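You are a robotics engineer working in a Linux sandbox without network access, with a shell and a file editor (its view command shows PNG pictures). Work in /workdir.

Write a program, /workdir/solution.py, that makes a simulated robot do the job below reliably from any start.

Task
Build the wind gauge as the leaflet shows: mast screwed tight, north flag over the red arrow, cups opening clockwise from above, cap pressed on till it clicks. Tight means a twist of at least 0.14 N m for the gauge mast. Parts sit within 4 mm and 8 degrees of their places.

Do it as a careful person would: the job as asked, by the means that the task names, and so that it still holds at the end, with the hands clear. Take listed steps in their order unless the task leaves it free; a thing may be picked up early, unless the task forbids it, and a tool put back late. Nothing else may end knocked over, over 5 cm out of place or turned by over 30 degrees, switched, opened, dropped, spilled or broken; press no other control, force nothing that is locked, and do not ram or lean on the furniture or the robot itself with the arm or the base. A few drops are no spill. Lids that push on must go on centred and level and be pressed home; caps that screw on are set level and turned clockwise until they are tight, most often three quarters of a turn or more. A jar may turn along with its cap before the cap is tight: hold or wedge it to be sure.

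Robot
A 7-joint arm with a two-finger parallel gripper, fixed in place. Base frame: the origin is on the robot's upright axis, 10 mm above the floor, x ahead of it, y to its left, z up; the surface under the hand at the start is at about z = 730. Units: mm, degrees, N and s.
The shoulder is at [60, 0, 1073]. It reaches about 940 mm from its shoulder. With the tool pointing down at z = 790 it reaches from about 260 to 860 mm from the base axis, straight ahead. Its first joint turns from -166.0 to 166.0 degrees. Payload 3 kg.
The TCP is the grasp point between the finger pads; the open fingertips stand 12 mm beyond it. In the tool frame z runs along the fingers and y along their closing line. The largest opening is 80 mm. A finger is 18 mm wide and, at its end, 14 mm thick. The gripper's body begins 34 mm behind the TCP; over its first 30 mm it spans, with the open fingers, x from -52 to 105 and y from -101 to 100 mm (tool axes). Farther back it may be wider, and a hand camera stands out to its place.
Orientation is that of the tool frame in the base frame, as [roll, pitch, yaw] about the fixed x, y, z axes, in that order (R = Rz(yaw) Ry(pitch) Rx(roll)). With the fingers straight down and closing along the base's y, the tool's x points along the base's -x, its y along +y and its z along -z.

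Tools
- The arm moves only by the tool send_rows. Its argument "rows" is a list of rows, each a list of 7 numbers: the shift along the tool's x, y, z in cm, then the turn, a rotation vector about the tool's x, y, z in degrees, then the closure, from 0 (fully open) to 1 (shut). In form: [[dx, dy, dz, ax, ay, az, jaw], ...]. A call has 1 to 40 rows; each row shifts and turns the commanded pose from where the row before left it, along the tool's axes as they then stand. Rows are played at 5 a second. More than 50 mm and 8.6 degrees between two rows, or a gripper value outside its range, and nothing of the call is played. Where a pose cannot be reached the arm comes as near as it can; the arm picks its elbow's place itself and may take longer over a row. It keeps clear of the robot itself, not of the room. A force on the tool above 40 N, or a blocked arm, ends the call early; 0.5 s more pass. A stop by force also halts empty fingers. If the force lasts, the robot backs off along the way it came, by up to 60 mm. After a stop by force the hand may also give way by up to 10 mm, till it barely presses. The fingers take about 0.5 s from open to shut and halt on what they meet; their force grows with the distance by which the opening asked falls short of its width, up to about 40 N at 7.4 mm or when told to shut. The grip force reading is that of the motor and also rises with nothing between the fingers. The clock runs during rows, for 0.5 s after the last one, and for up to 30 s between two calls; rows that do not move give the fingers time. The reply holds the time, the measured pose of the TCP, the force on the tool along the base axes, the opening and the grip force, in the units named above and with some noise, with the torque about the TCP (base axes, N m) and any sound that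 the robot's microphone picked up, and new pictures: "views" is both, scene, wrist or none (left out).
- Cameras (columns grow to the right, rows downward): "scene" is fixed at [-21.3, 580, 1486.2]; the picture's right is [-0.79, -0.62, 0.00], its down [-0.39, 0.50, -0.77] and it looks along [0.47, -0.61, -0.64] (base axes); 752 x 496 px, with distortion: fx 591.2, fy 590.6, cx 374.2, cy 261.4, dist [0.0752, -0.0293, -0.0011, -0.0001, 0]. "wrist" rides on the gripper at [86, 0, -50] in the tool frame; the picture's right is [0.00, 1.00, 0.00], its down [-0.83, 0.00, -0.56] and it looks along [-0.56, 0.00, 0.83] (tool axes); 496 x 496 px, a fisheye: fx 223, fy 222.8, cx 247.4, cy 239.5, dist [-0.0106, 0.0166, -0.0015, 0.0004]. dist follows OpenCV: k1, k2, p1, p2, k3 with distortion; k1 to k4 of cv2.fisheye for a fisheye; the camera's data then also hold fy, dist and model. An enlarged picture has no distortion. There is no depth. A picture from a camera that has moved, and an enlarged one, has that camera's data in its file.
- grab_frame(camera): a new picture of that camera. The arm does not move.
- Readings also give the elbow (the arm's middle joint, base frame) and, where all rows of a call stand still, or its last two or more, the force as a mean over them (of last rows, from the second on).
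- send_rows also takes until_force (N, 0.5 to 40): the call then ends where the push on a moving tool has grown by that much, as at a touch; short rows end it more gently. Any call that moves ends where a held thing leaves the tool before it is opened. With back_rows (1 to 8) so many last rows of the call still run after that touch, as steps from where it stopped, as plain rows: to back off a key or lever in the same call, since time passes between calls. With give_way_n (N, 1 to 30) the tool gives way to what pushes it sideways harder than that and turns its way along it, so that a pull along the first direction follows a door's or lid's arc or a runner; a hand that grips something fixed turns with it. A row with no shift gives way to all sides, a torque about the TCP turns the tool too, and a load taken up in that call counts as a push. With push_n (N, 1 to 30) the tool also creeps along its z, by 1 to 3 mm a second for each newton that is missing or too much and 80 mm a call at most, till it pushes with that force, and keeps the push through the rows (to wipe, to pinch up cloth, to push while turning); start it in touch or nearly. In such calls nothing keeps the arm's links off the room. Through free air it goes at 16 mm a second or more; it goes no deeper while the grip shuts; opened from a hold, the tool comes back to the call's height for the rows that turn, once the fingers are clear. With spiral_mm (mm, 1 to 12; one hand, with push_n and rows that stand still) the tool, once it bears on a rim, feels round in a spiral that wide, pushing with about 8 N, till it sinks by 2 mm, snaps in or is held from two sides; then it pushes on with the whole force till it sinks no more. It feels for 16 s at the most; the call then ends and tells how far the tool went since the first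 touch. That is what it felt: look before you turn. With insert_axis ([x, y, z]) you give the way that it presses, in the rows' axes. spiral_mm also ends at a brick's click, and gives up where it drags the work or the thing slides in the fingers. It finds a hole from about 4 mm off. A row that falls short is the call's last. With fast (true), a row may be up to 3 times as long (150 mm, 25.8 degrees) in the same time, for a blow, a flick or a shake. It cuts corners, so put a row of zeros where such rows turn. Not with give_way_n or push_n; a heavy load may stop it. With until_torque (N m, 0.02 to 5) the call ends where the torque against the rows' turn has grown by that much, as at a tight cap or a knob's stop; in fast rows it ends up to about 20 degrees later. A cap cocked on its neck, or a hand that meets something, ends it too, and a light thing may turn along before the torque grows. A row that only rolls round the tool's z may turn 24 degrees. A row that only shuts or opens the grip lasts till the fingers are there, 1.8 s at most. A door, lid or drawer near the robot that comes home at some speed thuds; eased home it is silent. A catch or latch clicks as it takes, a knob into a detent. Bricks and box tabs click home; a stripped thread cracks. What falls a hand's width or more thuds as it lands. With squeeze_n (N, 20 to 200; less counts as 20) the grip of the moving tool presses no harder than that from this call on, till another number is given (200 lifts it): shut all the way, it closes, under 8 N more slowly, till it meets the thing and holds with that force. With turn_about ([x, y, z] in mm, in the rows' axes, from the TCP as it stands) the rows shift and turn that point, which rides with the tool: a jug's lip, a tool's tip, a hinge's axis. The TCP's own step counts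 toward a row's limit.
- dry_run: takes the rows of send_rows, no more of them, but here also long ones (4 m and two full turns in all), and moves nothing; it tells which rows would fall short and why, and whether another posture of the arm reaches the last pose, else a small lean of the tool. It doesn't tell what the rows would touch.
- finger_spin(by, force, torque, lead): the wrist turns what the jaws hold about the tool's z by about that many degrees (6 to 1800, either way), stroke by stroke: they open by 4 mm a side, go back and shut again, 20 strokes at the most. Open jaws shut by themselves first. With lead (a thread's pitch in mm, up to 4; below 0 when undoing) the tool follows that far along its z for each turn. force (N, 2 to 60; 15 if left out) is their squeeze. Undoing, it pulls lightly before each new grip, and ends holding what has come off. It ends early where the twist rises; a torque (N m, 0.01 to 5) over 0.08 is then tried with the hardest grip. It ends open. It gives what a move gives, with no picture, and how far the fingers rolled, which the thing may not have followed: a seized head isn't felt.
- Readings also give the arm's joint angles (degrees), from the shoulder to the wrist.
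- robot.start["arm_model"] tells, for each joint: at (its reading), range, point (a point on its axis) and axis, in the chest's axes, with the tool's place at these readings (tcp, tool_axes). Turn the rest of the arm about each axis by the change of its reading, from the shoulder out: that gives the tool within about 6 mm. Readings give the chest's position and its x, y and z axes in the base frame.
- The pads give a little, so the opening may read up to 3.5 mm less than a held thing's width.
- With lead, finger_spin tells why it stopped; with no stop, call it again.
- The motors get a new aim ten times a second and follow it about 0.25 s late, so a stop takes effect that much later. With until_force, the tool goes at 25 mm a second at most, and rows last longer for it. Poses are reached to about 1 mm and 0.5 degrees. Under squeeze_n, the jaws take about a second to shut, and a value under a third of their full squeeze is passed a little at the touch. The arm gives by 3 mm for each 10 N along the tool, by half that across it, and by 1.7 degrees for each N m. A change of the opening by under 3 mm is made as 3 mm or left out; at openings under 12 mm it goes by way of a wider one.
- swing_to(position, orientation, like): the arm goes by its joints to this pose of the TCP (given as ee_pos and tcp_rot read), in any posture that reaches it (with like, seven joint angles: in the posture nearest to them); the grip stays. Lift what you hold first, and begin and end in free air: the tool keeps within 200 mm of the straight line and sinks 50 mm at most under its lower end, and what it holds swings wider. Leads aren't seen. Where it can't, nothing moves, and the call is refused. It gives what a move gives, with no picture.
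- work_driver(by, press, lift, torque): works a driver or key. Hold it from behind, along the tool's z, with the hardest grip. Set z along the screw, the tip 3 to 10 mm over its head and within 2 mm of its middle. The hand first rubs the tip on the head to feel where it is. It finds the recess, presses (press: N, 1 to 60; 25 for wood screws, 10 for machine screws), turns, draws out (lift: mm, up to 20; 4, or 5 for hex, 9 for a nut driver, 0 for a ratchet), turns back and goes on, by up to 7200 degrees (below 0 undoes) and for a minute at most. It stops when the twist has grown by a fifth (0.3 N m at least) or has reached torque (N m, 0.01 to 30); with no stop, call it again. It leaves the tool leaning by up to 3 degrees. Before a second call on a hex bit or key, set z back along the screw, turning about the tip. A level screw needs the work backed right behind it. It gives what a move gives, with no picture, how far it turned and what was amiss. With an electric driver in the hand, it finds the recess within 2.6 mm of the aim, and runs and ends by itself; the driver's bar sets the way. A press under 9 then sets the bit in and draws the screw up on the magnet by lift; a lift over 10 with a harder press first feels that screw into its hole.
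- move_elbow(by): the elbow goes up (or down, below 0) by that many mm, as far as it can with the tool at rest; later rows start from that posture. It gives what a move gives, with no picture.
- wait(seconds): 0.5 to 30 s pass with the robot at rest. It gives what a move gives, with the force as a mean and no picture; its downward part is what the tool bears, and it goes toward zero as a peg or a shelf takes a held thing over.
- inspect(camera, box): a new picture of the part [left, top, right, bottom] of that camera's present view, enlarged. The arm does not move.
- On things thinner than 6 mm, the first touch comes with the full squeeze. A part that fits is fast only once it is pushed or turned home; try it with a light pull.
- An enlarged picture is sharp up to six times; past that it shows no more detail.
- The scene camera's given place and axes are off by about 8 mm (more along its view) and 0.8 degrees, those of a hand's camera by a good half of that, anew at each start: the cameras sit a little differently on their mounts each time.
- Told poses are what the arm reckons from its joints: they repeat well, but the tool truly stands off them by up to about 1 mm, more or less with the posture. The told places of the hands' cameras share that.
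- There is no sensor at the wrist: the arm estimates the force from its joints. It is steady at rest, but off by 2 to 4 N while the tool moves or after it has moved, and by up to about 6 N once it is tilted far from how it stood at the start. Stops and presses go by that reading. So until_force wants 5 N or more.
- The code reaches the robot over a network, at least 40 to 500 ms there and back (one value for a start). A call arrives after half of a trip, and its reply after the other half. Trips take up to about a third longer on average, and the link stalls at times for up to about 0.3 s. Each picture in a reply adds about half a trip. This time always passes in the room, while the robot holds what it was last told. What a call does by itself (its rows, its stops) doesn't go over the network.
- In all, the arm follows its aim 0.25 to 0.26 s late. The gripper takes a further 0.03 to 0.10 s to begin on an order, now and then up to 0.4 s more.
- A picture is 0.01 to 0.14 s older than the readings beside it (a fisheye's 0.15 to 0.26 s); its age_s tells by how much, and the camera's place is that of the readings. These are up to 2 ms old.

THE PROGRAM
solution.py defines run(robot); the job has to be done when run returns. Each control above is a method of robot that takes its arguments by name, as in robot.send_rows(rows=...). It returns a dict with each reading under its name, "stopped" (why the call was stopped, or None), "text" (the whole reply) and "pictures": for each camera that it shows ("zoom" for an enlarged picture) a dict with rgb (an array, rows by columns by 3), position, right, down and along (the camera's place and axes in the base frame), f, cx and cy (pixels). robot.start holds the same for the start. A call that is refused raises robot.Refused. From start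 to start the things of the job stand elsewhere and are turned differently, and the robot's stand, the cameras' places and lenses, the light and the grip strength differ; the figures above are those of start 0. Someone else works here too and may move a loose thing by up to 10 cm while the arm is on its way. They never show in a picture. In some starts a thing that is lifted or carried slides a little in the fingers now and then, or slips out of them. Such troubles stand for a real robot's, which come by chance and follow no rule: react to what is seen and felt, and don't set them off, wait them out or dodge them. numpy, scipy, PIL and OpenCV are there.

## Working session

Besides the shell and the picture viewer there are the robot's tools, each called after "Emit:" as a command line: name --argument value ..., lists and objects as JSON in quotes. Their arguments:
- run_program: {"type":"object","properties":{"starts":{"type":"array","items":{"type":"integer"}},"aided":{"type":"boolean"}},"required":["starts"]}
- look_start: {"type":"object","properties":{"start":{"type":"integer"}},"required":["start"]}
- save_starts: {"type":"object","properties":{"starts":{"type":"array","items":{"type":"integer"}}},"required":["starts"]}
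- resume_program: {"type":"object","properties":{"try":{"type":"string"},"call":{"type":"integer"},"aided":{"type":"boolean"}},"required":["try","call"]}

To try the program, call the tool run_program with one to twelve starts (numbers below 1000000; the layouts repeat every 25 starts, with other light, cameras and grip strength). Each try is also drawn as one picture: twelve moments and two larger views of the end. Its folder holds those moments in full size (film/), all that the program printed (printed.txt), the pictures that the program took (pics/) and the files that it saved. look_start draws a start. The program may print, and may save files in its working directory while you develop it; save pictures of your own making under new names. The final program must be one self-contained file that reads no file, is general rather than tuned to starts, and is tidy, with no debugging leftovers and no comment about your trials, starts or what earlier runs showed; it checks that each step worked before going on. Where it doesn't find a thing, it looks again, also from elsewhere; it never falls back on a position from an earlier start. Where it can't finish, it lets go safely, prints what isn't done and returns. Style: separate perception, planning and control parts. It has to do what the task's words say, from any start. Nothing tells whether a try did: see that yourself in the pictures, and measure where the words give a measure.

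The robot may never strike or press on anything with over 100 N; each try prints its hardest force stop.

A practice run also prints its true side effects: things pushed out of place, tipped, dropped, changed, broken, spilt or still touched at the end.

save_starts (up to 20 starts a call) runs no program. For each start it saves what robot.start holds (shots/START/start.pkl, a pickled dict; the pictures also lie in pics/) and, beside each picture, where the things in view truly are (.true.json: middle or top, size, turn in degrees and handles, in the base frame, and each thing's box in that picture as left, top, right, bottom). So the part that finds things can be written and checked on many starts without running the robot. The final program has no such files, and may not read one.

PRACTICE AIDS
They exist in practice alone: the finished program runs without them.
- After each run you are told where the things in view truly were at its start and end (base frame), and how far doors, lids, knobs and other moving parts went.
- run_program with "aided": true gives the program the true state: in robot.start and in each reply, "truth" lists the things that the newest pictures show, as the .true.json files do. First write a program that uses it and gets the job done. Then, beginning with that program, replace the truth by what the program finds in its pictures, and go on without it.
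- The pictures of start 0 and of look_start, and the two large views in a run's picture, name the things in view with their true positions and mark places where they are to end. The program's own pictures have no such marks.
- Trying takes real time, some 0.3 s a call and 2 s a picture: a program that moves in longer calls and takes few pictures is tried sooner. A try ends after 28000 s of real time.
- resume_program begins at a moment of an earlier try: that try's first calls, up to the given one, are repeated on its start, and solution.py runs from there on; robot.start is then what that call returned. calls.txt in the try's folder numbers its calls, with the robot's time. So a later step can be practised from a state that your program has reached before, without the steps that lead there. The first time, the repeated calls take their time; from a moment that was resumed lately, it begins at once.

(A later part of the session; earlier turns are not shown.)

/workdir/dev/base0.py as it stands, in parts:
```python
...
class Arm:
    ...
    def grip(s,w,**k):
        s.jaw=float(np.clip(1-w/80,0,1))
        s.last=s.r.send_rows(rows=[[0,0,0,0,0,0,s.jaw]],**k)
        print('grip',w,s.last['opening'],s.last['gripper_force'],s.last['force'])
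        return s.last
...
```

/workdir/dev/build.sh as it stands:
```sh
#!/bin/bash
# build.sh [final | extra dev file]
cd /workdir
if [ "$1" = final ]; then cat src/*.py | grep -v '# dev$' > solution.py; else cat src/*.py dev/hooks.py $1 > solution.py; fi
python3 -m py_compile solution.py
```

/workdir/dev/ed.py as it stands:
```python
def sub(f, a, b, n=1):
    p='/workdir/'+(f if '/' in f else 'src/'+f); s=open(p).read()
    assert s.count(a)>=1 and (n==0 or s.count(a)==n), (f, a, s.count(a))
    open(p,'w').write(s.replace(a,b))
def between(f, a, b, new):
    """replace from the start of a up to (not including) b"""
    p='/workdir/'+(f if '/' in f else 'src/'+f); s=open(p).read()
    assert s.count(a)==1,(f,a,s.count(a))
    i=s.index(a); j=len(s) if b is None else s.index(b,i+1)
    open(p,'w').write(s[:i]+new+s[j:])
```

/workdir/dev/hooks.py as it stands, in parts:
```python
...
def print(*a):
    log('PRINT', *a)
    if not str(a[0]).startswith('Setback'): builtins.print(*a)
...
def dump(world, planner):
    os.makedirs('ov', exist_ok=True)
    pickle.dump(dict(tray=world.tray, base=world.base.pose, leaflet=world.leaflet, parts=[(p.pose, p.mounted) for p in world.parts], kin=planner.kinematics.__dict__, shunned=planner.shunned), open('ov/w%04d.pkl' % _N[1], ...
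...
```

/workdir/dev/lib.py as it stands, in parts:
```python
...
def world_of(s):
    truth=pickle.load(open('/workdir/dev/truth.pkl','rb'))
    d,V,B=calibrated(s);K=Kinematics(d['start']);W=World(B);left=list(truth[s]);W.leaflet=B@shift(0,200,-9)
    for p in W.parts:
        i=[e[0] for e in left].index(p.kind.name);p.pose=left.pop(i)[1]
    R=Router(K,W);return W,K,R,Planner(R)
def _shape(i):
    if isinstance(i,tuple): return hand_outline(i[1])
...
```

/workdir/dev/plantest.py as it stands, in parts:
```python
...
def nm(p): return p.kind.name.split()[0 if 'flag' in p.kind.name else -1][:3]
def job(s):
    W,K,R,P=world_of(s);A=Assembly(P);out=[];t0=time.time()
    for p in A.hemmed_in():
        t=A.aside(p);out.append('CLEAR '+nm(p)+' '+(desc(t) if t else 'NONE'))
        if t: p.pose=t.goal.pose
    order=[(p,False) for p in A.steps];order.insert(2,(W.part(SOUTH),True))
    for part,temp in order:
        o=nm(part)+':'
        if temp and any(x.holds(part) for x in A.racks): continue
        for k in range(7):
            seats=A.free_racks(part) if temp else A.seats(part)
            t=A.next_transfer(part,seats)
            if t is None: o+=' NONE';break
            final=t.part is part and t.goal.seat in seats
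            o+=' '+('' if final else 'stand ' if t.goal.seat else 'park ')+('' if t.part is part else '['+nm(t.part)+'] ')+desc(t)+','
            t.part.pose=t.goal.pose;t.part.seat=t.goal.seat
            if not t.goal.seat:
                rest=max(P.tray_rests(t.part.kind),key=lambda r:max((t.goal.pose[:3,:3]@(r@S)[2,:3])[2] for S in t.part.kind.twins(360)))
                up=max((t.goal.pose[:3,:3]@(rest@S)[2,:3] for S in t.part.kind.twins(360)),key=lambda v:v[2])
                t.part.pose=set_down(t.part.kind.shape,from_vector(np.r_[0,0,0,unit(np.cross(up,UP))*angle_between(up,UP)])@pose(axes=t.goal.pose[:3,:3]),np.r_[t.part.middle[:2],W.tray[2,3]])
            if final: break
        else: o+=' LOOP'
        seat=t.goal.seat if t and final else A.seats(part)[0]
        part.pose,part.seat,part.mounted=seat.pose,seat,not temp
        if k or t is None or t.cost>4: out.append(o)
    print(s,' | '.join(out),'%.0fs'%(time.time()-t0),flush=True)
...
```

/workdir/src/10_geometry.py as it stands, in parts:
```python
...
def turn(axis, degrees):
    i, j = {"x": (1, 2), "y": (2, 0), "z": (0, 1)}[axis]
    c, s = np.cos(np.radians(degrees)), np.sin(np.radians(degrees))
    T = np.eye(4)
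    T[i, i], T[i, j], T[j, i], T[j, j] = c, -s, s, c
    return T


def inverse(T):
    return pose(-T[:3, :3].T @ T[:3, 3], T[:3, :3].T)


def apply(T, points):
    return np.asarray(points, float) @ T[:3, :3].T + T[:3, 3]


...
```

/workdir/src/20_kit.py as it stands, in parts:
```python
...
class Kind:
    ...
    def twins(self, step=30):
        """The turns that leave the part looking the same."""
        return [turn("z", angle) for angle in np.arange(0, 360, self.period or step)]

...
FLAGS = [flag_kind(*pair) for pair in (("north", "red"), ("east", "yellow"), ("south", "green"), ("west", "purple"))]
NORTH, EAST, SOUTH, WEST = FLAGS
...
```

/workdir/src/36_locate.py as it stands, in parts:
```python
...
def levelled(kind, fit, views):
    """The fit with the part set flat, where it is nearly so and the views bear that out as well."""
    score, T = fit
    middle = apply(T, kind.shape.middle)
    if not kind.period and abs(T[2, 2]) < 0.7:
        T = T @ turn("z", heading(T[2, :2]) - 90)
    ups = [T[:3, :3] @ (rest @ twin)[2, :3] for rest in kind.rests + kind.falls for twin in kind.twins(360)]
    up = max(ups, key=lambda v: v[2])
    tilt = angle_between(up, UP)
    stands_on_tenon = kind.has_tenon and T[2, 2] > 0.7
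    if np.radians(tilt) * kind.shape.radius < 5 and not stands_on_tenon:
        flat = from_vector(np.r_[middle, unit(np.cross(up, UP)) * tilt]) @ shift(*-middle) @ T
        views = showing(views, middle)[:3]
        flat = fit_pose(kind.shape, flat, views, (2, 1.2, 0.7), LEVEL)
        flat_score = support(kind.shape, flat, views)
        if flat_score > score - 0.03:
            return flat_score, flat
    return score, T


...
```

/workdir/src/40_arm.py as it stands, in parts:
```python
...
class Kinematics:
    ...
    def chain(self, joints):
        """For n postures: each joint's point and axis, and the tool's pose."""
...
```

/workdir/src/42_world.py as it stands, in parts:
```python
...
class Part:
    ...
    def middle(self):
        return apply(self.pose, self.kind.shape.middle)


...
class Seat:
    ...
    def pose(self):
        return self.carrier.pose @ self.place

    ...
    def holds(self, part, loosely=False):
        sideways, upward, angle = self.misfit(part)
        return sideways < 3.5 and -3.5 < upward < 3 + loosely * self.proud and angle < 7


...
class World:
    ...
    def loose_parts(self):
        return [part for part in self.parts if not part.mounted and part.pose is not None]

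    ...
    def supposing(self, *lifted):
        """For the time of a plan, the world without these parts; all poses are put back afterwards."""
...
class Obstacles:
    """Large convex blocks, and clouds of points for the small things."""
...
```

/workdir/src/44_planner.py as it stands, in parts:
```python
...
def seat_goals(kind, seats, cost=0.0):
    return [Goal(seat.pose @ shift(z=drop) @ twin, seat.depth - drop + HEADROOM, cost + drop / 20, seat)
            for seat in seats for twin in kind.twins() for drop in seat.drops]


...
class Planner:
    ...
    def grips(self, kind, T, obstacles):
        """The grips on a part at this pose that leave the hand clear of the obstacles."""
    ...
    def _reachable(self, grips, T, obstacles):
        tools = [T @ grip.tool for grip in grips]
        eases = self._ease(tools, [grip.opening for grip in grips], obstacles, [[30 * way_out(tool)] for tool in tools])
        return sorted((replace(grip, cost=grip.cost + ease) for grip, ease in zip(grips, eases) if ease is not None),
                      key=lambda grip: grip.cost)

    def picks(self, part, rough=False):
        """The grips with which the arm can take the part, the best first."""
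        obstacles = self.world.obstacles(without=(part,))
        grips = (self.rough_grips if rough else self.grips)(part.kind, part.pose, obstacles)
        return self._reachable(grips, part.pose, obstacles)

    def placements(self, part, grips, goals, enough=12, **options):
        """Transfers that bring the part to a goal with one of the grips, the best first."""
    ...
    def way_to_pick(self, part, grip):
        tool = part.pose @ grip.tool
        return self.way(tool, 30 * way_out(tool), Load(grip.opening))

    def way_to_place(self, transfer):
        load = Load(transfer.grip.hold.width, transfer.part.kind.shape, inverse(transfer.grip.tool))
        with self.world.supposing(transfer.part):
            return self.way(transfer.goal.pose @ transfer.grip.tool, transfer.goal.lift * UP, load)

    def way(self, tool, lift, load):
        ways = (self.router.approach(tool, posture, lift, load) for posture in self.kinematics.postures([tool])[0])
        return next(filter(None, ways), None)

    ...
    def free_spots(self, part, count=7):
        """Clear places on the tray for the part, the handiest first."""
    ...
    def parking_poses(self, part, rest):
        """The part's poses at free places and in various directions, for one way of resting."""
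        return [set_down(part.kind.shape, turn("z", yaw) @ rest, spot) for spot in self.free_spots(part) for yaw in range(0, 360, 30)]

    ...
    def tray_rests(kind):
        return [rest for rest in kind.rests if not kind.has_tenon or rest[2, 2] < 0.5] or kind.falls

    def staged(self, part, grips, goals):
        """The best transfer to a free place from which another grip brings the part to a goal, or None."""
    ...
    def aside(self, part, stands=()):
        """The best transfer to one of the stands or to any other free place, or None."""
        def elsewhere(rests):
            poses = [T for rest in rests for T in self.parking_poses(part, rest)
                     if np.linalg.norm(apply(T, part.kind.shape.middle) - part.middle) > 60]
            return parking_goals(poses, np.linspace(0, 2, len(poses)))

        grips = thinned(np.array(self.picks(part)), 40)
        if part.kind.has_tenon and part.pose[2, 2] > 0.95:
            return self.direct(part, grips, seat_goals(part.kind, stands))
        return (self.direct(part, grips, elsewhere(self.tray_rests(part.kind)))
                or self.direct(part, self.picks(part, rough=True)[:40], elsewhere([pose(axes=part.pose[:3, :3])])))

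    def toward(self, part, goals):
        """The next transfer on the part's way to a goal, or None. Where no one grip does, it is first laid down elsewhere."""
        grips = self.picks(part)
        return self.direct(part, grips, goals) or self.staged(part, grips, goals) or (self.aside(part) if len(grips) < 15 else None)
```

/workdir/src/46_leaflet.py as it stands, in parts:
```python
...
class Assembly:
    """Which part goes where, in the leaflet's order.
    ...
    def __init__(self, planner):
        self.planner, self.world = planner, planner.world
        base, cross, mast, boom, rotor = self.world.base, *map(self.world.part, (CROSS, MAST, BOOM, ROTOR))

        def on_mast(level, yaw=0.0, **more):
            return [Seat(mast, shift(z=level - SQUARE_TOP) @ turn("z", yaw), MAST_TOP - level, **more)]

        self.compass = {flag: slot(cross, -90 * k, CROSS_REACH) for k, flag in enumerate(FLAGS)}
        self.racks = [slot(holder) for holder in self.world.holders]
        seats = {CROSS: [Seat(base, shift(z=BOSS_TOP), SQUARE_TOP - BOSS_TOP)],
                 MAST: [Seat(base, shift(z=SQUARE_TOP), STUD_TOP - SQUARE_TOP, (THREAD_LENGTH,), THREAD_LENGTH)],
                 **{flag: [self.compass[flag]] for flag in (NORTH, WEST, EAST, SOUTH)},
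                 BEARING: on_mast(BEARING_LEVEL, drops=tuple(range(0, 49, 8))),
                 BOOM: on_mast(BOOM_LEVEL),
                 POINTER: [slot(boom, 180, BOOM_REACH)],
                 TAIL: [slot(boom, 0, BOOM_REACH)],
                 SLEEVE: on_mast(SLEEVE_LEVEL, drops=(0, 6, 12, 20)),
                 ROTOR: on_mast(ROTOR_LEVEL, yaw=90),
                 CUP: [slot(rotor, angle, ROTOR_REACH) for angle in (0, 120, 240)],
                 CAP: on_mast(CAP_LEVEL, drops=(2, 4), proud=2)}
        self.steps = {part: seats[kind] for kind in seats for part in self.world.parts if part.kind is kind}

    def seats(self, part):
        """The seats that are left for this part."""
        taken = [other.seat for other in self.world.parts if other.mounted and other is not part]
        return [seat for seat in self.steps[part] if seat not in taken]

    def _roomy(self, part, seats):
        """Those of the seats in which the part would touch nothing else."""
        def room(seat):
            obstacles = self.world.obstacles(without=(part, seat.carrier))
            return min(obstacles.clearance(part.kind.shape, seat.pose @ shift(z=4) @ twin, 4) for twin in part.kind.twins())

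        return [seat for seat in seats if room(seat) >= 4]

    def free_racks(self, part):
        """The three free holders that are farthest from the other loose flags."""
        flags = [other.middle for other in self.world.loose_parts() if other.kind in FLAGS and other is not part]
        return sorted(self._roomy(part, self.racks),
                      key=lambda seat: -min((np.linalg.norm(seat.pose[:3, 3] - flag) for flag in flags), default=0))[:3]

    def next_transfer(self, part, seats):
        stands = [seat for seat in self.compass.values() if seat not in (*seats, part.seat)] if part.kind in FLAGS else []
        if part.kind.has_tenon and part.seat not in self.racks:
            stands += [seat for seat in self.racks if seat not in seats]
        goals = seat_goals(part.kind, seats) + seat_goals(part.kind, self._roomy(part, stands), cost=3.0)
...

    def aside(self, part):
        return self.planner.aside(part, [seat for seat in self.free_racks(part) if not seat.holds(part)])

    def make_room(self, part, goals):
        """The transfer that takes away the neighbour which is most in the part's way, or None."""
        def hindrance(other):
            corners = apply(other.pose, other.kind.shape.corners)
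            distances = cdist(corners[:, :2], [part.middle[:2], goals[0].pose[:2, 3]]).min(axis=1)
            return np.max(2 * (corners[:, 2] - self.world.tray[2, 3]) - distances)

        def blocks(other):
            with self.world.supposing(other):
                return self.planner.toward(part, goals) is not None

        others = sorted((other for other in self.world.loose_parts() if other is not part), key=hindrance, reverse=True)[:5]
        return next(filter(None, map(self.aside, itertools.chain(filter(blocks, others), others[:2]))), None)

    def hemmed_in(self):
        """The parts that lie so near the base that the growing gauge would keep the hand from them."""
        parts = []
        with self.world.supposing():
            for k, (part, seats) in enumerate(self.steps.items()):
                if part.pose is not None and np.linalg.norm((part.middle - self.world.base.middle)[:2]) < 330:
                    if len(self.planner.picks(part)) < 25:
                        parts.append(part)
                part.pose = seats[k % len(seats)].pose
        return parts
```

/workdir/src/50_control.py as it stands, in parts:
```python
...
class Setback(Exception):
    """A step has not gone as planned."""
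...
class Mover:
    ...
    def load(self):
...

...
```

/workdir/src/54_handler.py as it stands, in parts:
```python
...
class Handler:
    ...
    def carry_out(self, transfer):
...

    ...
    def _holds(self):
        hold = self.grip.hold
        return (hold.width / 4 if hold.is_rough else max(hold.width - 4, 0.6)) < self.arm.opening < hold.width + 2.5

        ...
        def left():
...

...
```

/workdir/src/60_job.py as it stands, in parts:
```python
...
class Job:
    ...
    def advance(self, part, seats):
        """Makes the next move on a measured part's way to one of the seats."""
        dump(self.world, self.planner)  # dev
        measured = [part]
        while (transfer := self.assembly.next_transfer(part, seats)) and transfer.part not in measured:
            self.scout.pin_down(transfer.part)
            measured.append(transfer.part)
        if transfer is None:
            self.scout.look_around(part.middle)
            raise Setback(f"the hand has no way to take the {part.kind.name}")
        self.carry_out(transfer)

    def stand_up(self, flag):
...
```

```bash
cd /workdir && cat > /tmp/p3.py <<'E'
exec(open('/workdir/dev/lib.py').read())
for s in (3,7):
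    W,K,R,P=world_of(s);A=Assembly(P)
    print(s,'shoulder',apply(inverse(W.tray),K.shoulder))
    for p in W.parts:
        T=inverse(W.tray)@p.pose
        print('  ',p.kind.name,apply(inverse(W.tray),p.middle).round(),'z',T[:3,2].round(2),'y',T[:3,1].round(2),'r',round(np.linalg.norm((p.middle-K.shoulder)[:2])),len(P.picks(p)),len(P.picks(p,True)) if p.kind in FLAGS else '')
    for p in A.hemmed_in():
        t=A.aside(p);p.pose=t.goal.pose;print('clear',p.kind.name,apply(inverse(W.tray),p.middle).round(),(inverse(W.tray)@p.pose)[:3,2],len(P.picks(p)))
E
python3 /tmp/p3.py
```

```text
3 shoulder [  77.75 -686.41  328.89]
   compass cross [-381.   14.    8.] z [ 0. -0.  1.] y [ 0.82  0.57 -0.  ] r 837 91 
   vane boom [-316. -175.   10.] z [0.01 0.08 1.  ] y [ 0.15  0.99 -0.08] r 645 207 
   three-armed rotor [-175.   39.    9.] z [0.   0.01 1.  ] y [-1.  0.  0.] r 768 276 
   gauge mast [ 100. -150.   83.] z [ 0. -0.  1.] y [-0.05  1.    0.  ] r 537 746 
   vane tail [ 232. -147.   31.] z [0.07 0.   1.  ] y [ 0.  1. -0.] r 561 13 
   vane pointer [ 344. -148.   29.] z [-0.   -0.01  1.  ] y [0.   1.   0.01] r 601 29 
   wind cup [ -29. -148.   11.] z [-0.58  0.82 -0.01] y [-0.02  0.01  1.  ] r 549 130 
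   wind cup [ 321. -204.   11.] z [ 0.36 -0.93 -0.02] y [-0.05 -0.04  1.  ] r 540 208 
   wind cup [400.  75.  15.] z [-0.71  0.71 -0.01] y [-0.02 -0.01  1.  ] r 827 47 
   north flag [337. -87.   6.] z [-0.55 -0.82 -0.17] y [-0.09 -0.14  0.99] r 653 68 115
   east flag [111. 161.  -4.] z [ 0.13  0.98 -0.15] y [-0.02 -0.15 -0.99] r 848 12 9
   south flag [268.  16.   5.] z [-0.06  0.98 -0.17] y [-0.01  0.17  0.99] r 728 110 168
   west flag [ 292. -141.    6.] z [-0.98 -0.13 -0.17] y [-0.16 -0.02  0.99] r 586 0 1
   spacer sleeve [  34. -104.   29.] z [ 0.01 -0.01  1.  ] y [-0.99  0.13  0.01] r 584 486 
   mast cap [-197. -186.   11.] z [0.01 0.   1.  ] y [-0.39  0.92  0.  ] r 571 1210 
   brass bearing [-112. -197.    6.] z [-0.01 -0.    1.  ] y [-0.42  0.91 -0.  ] r 525 374 
clear west flag [-240. -110.    6.] [-0.98 -0.13 -0.17] 150
clear east flag [-400.  -90.    6.] [-0.38  0.91 -0.15] 95
7 shoulder [ -34.05 -651.13  317.76]
   compass cross [-345.   14.    7.] z [ 0.03 -0.02  1.  ] y [-0.71  0.71  0.04] r 735 412 
   vane boom [-381. -158.   10.] z [0.   0.01 1.  ] y [-0.16 -0.99  0.01] r 603 230 
   three-armed rotor [-175.   36.    9.] z [0.01 0.02 1.  ] y [-1.   -0.    0.01] r 702 316 
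   gauge mast [ 100. -150.   82.] z [0. 0. 1.] y [-0.03  1.   -0.  ] r 519 752 
   vane tail [ 233. -145.   32.] z [ 0.06 -0.    1.  ] y [0. 1. 0.] r 572 14 
   vane pointer [ 345. -145.   29.] z [ 0. -0.  1.] y [0. 1. 0.] r 632 32 
   wind cup [ 361. -191.   12.] z [-0.44 -0.9  -0.  ] y [ 0.01 -0.01  1.  ] r 606 117 
   wind cup [179. 149.   8.] z [ 0.12  0.98 -0.16] y [-0.01 -0.17 -0.99] r 828 56 
   wind cup [434.  48.  11.] z [-0.4  -0.92  0.  ] y [-0.03  0.01  1.  ] r 841 78 
   north flag [434. 111.  27.] z [-0.04  0.16  0.99] y [-0.28  0.95 -0.16] r 895 0 8
   east flag [  51. -121.    6.] z [ 0.89 -0.43 -0.16] y [ 0.14 -0.08  0.99] r 537 1 35
   south flag [ 239. -199.    5.] z [ 0.08 -0.95 -0.3 ] y [ 0.02 -0.3   0.96] r 528 148 89
   west flag [247.  80.   5.] z [-0.25  0.95 -0.17] y [ 0.05 -0.16 -0.99] r 783 55 47
   spacer sleeve [100. -33.  29.] z [0.01 0.   1.  ] y [-0.82 -0.57  0.01] r 632 711 
   mast cap [  14. -185.   11.] z [0.   0.01 1.  ] y [-0.97 -0.24  0.  ] r 468 588 
   brass bearing [-125. -167.    5.] z [-0.   -0.05  1.  ] y [-0.65  0.76  0.04] r 492 370 
clear east flag [-220. -170.    6.] [ 0.62  0.77 -0.17] 157
clear wind cup [-280. -110.   11.] [ 0.36 -0.93  0.  ] 271
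```

```bash
cd /workdir && python3 - <<'E'
exec(open('dev/ed.py').read())
sub('dev/plantest.py',"'stand ' if t.goal.seat else","'stand%s '%('NESW012345678'[(list(A.compass.values())+A.racks).index(t.goal.seat)]) if t.goal.seat else")
sub('dev/plantest.py',"            t=A.next_transfer(part,seats)\n","            if os.environ.get('STOP')==nm(part) and not temp:\n                pickle.dump([(p.pose,p.mounted) for p in W.parts],open('/tmp/stop.pkl','wb'));print(out);return\n            t=A.next_transfer(part,seats)\n")
E
STOP=eas python3 dev/plantest.py 3; cat > /tmp/p3.py <<'E'
exec(open('/workdir/dev/lib.py').read())
W,K,R,P=world_of(3);A=Assembly(P)
for p,(T,m) in zip(W.parts,pickle.load(open('/tmp/stop.pkl','rb'))): p.pose,p.mounted=T,m;print(p.kind.name,apply(inverse(W.tray),p.middle).round())
part=W.part(EAST)
print(apply(inverse(W.tray),np.array(P.free_spots(part))))
obstacles = W.obstacles(without=(part,))
ground = Obstacles(obstacles.blocks, obstacles.clouds[-1:])
fam=P.parking_poses(part,P.tray_rests(part.kind)[0])
g=P.grips(part.kind,fam[0],ground);print(len(g))
for n,seat in zip('NESW012345678',list(A.compass.values())+A.racks):
    if n in 'NW':continue
    ts=P.placements(part,g,seat_goals(part.kind,[seat]),enough=30)
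    print(n,len(ts),[(round(t.cost,1),(inverse(W.tray)@t.goal.pose@t.grip.tool)[:3,2].round(1),bool(P.way_to_place(t)),len([1 for T in fam[:24] if P._reachable([t.grip],T,obstacles)])) for t in ts[:5]])
E
python3 /tmp/p3.py
```

```text
['CLEAR wes R c5 +0>+0', 'CLEAR eas R c6 +30>+30', 'sou: park h0 c8 +0>+0, standE h0 c6 -19>+80, h1 c1 -4>-4,', 'nor: park h0 c8 +0>+0, standE h0 c6 -19>+80, h1 c1 -4>-4,', 'wes: standE h0 c8 -20>+79, h1 c1 -4>-4,']
compass cross [ 0.  0. 57.]
vane boom [-316. -175.   10.]
three-armed rotor [-175.   39.    9.]
gauge mast [  0.   0. 146.]
vane tail [ 232. -147.   31.]
vane pointer [ 344. -148.   29.]
wind cup [ -29. -148.   11.]
wind cup [ 321. -204.   11.]
wind cup [400.  75.  15.]
north flag [75.  0. 78.]
east flag [-400.  -90.    6.]
south flag [275.  55.  27.]
west flag [ 0. 75. 78.]
spacer sleeve [  34. -104.   29.]
mast cap [-197. -186.   11.]
brass bearing [-112. -197.    6.]
[[-240. -110.    0.]
 [-320.  -90.    0.]
 [-400.  -90.    0.]
 [-320.  -10.    0.]
 [-400.  -10.    0.]
 [-160. -150.    0.]
 [-280.   50.    0.]]
150
E 9 [(np.float64(2.6), array([ 1. , -0. , -0.2]), True, 11), (np.float64(3.6), array([ 1. , -0. , -0.2]), True, 12), (np.float64(5.9), array([ 0.8, -0. , -0.6]), True, 8), (np.float64(6.1), array([ 0.8, -0. , -0.6]), True, 6), (np.float64(6.2), array([ 0.9, -0. , -0.5]), True, 11)]
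S 2 [(np.float64(6.1), array([-0. ,  0.8, -0.6]), True, 6), (np.float64(6.9), array([-0. ,  0.8, -0.6]), True, 6)]
0 0 []
1 0 []
2 0 []
3 0 []
4 0 []
5 0 []
6 0 []
7 0 []
8 0 []
```

```bash
cd /workdir && cat > /tmp/p3.py <<'E'
exec(open('/workdir/dev/lib.py').read())
W,K,R,P=world_of(3);A=Assembly(P)
for p,(T,m) in zip(W.parts,pickle.load(open('/tmp/stop.pkl','rb'))): p.pose,p.mounted=T,m
part=W.part(EAST)
g=P.picks(part);print(len(g),[(round(x.cost,1),[h is x.hold for h in part.kind.holds].index(True),bool(P.way_to_pick(part,x))) for x in g[:8]])
goals=seat_goals(EAST,A.seats(part))
print(P.direct(part,g,goals))
d0=P.direct
def direct(part,grips,goals):
    print('direct',len(grips),len(goals),len(P.placements(part,grips,goals)));return d0(part,grips,goals)
P.direct=direct
print(P.staged(part,g,goals) is not None)
goals+=seat_goals(EAST,A._roomy(part,A.racks),3.0)
print(P.staged(part,g,goals) is not None)
E
python3 /tmp/p3.py
```

```text
95 [(np.float64(1.6), 0, True), (np.float64(1.6), 0, True), (np.float64(1.7), 0, True), (np.float64(1.7), 0, True), (np.float64(1.7), 0, True), (np.float64(1.7), 0, True), (np.float64(1.7), 0, True), (np.float64(1.7), 0, True)]
None
direct 40 295 0
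False
direct 40 295 0
False
```

```bash
cd /workdir && python3 - <<'E'
exec(open('dev/ed.py').read())
sub('36_locate.py',"""    ups = [T[:3, :3] @ (rest @ twin)[2, :3] for rest in kind.rests + kind.falls for twin in kind.twins(360)]
    up = max(ups, key=lambda v: v[2])
""","""    if kind.period == 180 and T[2, 1] < -0.5:
        T = T @ turn("z", 180)
    up = max((T[:3, :3] @ rest[2, :3] for rest in kind.rests + kind.falls), key=lambda v: v[2])
""")
sub('dev/lib.py',"p.pose=left.pop(i)[1]\n","p.pose=left.pop(i)[1]\n        if p.kind.period==180 and p.pose[2,1]<-.5: p.pose=p.pose@turn('z',180)\n")
between('44_planner.py',"""        if part.kind.has_tenon and part.pose[2, 2] > 0.95:""","""    def toward""","""        transfer = self.direct(part, grips, seat_goals(part.kind, stands)) if part.kind.has_tenon else None
        if transfer or part.seat:
            return transfer
        return (self.direct(part, grips, elsewhere(self.tray_rests(part.kind)))
                or self.direct(part, self.picks(part, rough=True)[:40], elsewhere([pose(axes=part.pose[:3, :3])])))

""")
sub('54_handler.py',"""        return (hold.width / 4 if hold.is_rough else max(hold.width - 4, 0.6)) < self.arm.opening < hold.width + 2.5""",
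"""        return max(0 if hold.is_rough else hold.width - 4, 0.6) < self.arm.opening < hold.width + 2.5""")
between('46_leaflet.py',"    def aside(self","    def hemmed_in",'''    def aside(self, part):
        """A transfer that takes the part out of the way. What stands in a holder only goes to another."""
        part.seat = part.seat or next((seat for seat in self.racks if seat.holds(part)), None)
        return self.planner.aside(part, [seat for seat in self.free_racks(part) if seat is not part.seat])

    def make_room(self, part, goals):
        """The transfer that takes away the neighbour which is most in the part's way, or None. None is taken twice."""
        def hindrance(other):
            corners = apply(other.pose, other.kind.shape.corners)
            distances = cdist(corners[:, :2], [part.middle[:2], goals[0].pose[:2, 3]]).min(axis=1)
            return np.max(2 * (corners[:, 2] - self.world.tray[2, 3]) - distances)

        def blocks(other):
            with self.world.supposing(other):
                return self.planner.toward(part, goals) is not None

        others = [other for other in self.world.loose_parts() if other is not part and (other, part) not in self.cleared]
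        others = sorted(others, key=hindrance, reverse=True)[:5]
        return next(filter(None, map(self.aside, itertools.chain(filter(blocks, others), others[:2]))), None)

''')
sub('46_leaflet.py',"""        self.steps = {""","""        self.cleared = set()
        self.steps = {""")
sub('60_job.py',"""            raise Setback(f"the hand has no way to take the {part.kind.name}")
        self.carry_out(transfer)
""","""            self.assembly.cleared.clear()
            raise Setback(f"the hand has no way to take the {part.kind.name}")
        self.carry_out(transfer)
        self.assembly.cleared.add((transfer.part, part))
""")
sub('dev/plantest.py',"            t.part.pose=t.goal.pose;","            A.cleared.add((t.part,part));t.part.pose=t.goal.pose;")
E
grep -h "^[0-9]* [0-9]* shut" runs/018*/log.txt | awk '{print $4"/"$5}' | tr '\n' ' '; timeout 500 python3 -u dev/plantest.py 3 7 | cut -c1-900
```

```text
31.00/32.00 41.40/42.40 7.70/8 31.00/32.00 31.00/32.00 1.50/1.60 1.50/1.60 31.00/32.00 1.50/1.60 20.90/22 11.20/12.00 1.50/1.60 1.50/1.60 15.20/16 11.20/12.00 55.90/58.00 18.70/20.00 57.40/58.00 55.90/58.00 18.70/20.00 57.60/58.00 57.60/58.00 56.30/58.00 17.20/18 16.90/18 16.90/18 16.90/18 19.50/20.00 41.40/42.40 7.50/8 31.50/32.00 31.20/32.00 1.50/1.60 18.90/20.00 31.20/32.00 1.50/1.60 31.20/32.00 31.20/32.00 31.20/32.00 1.50/1.60 19.80/22 11.40/12.00 1.50/1.60 1.50/1.60 15.00/16 11.40/12.00 56.10/58.00 41.30/42.40 7.70/8 31.20/32.00 1.70/1.60 31.20/32.00 31.40/32.00 54.70/56.19 31.20/32.00 1.70/1.60 1.70/1.60 20.60/22 11.50/12.00 1.70/1.60 1.70/1.60 15.10/16 11.30/12.00 55.90/58.00 57.60/58.00 57.60/58.00 56.40/58.00 11.40/12.00 7.60/8 31.20/32.00 31.20/32.00 1.50/1.60 31.20/32.00 31.20/32.00 31.20/32.00 31.20/32.00 1.50/1.60 14.80/16 41.40/42.40 7.50/8 31.00/32.00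 1.60/1.60 31.00/32.00 1.60/1.60 31.00/32.00 31.00/32.00 31.90/32.00 1.60/1.60 19.60/22 11.20/12.00 1.60/1.60 1.60/1.60 11.20/12.00 55.90/58.00 16.90/18 7 CLEAR eas h3 c4 -10>-9 | CLEAR cup h7 c3 +25>+33 | sou: h0 c5 +80>-27, | nor: park R c7 +49>+49, standW h0 c8 +34>-64, h1 c1 -4>-4, | wes: park h0 c5 +0>+0, h0 c3 -19>+80, | eas: h0 c6 +39>-60, 30s
3 CLEAR wes R c5 +0>+0 | CLEAR eas h2 c3 +25>+23 | sou: park h0 c8 +0>+0, standE h0 c6 -19>+80, h1 c1 -4>-4, | nor: park h0 c8 +0>+0, standE h0 c6 -19>+80, h1 c1 -4>-4, | wes: standE h0 c8 -20>+79, h1 c1 -4>-4, | cup: h10 c4 +50>-67, 34s
```

```bash
cd /workdir && dev/build.sh && python3 -m pyflakes solution.py 2>/dev/null | head
```

```text
(no output)
```

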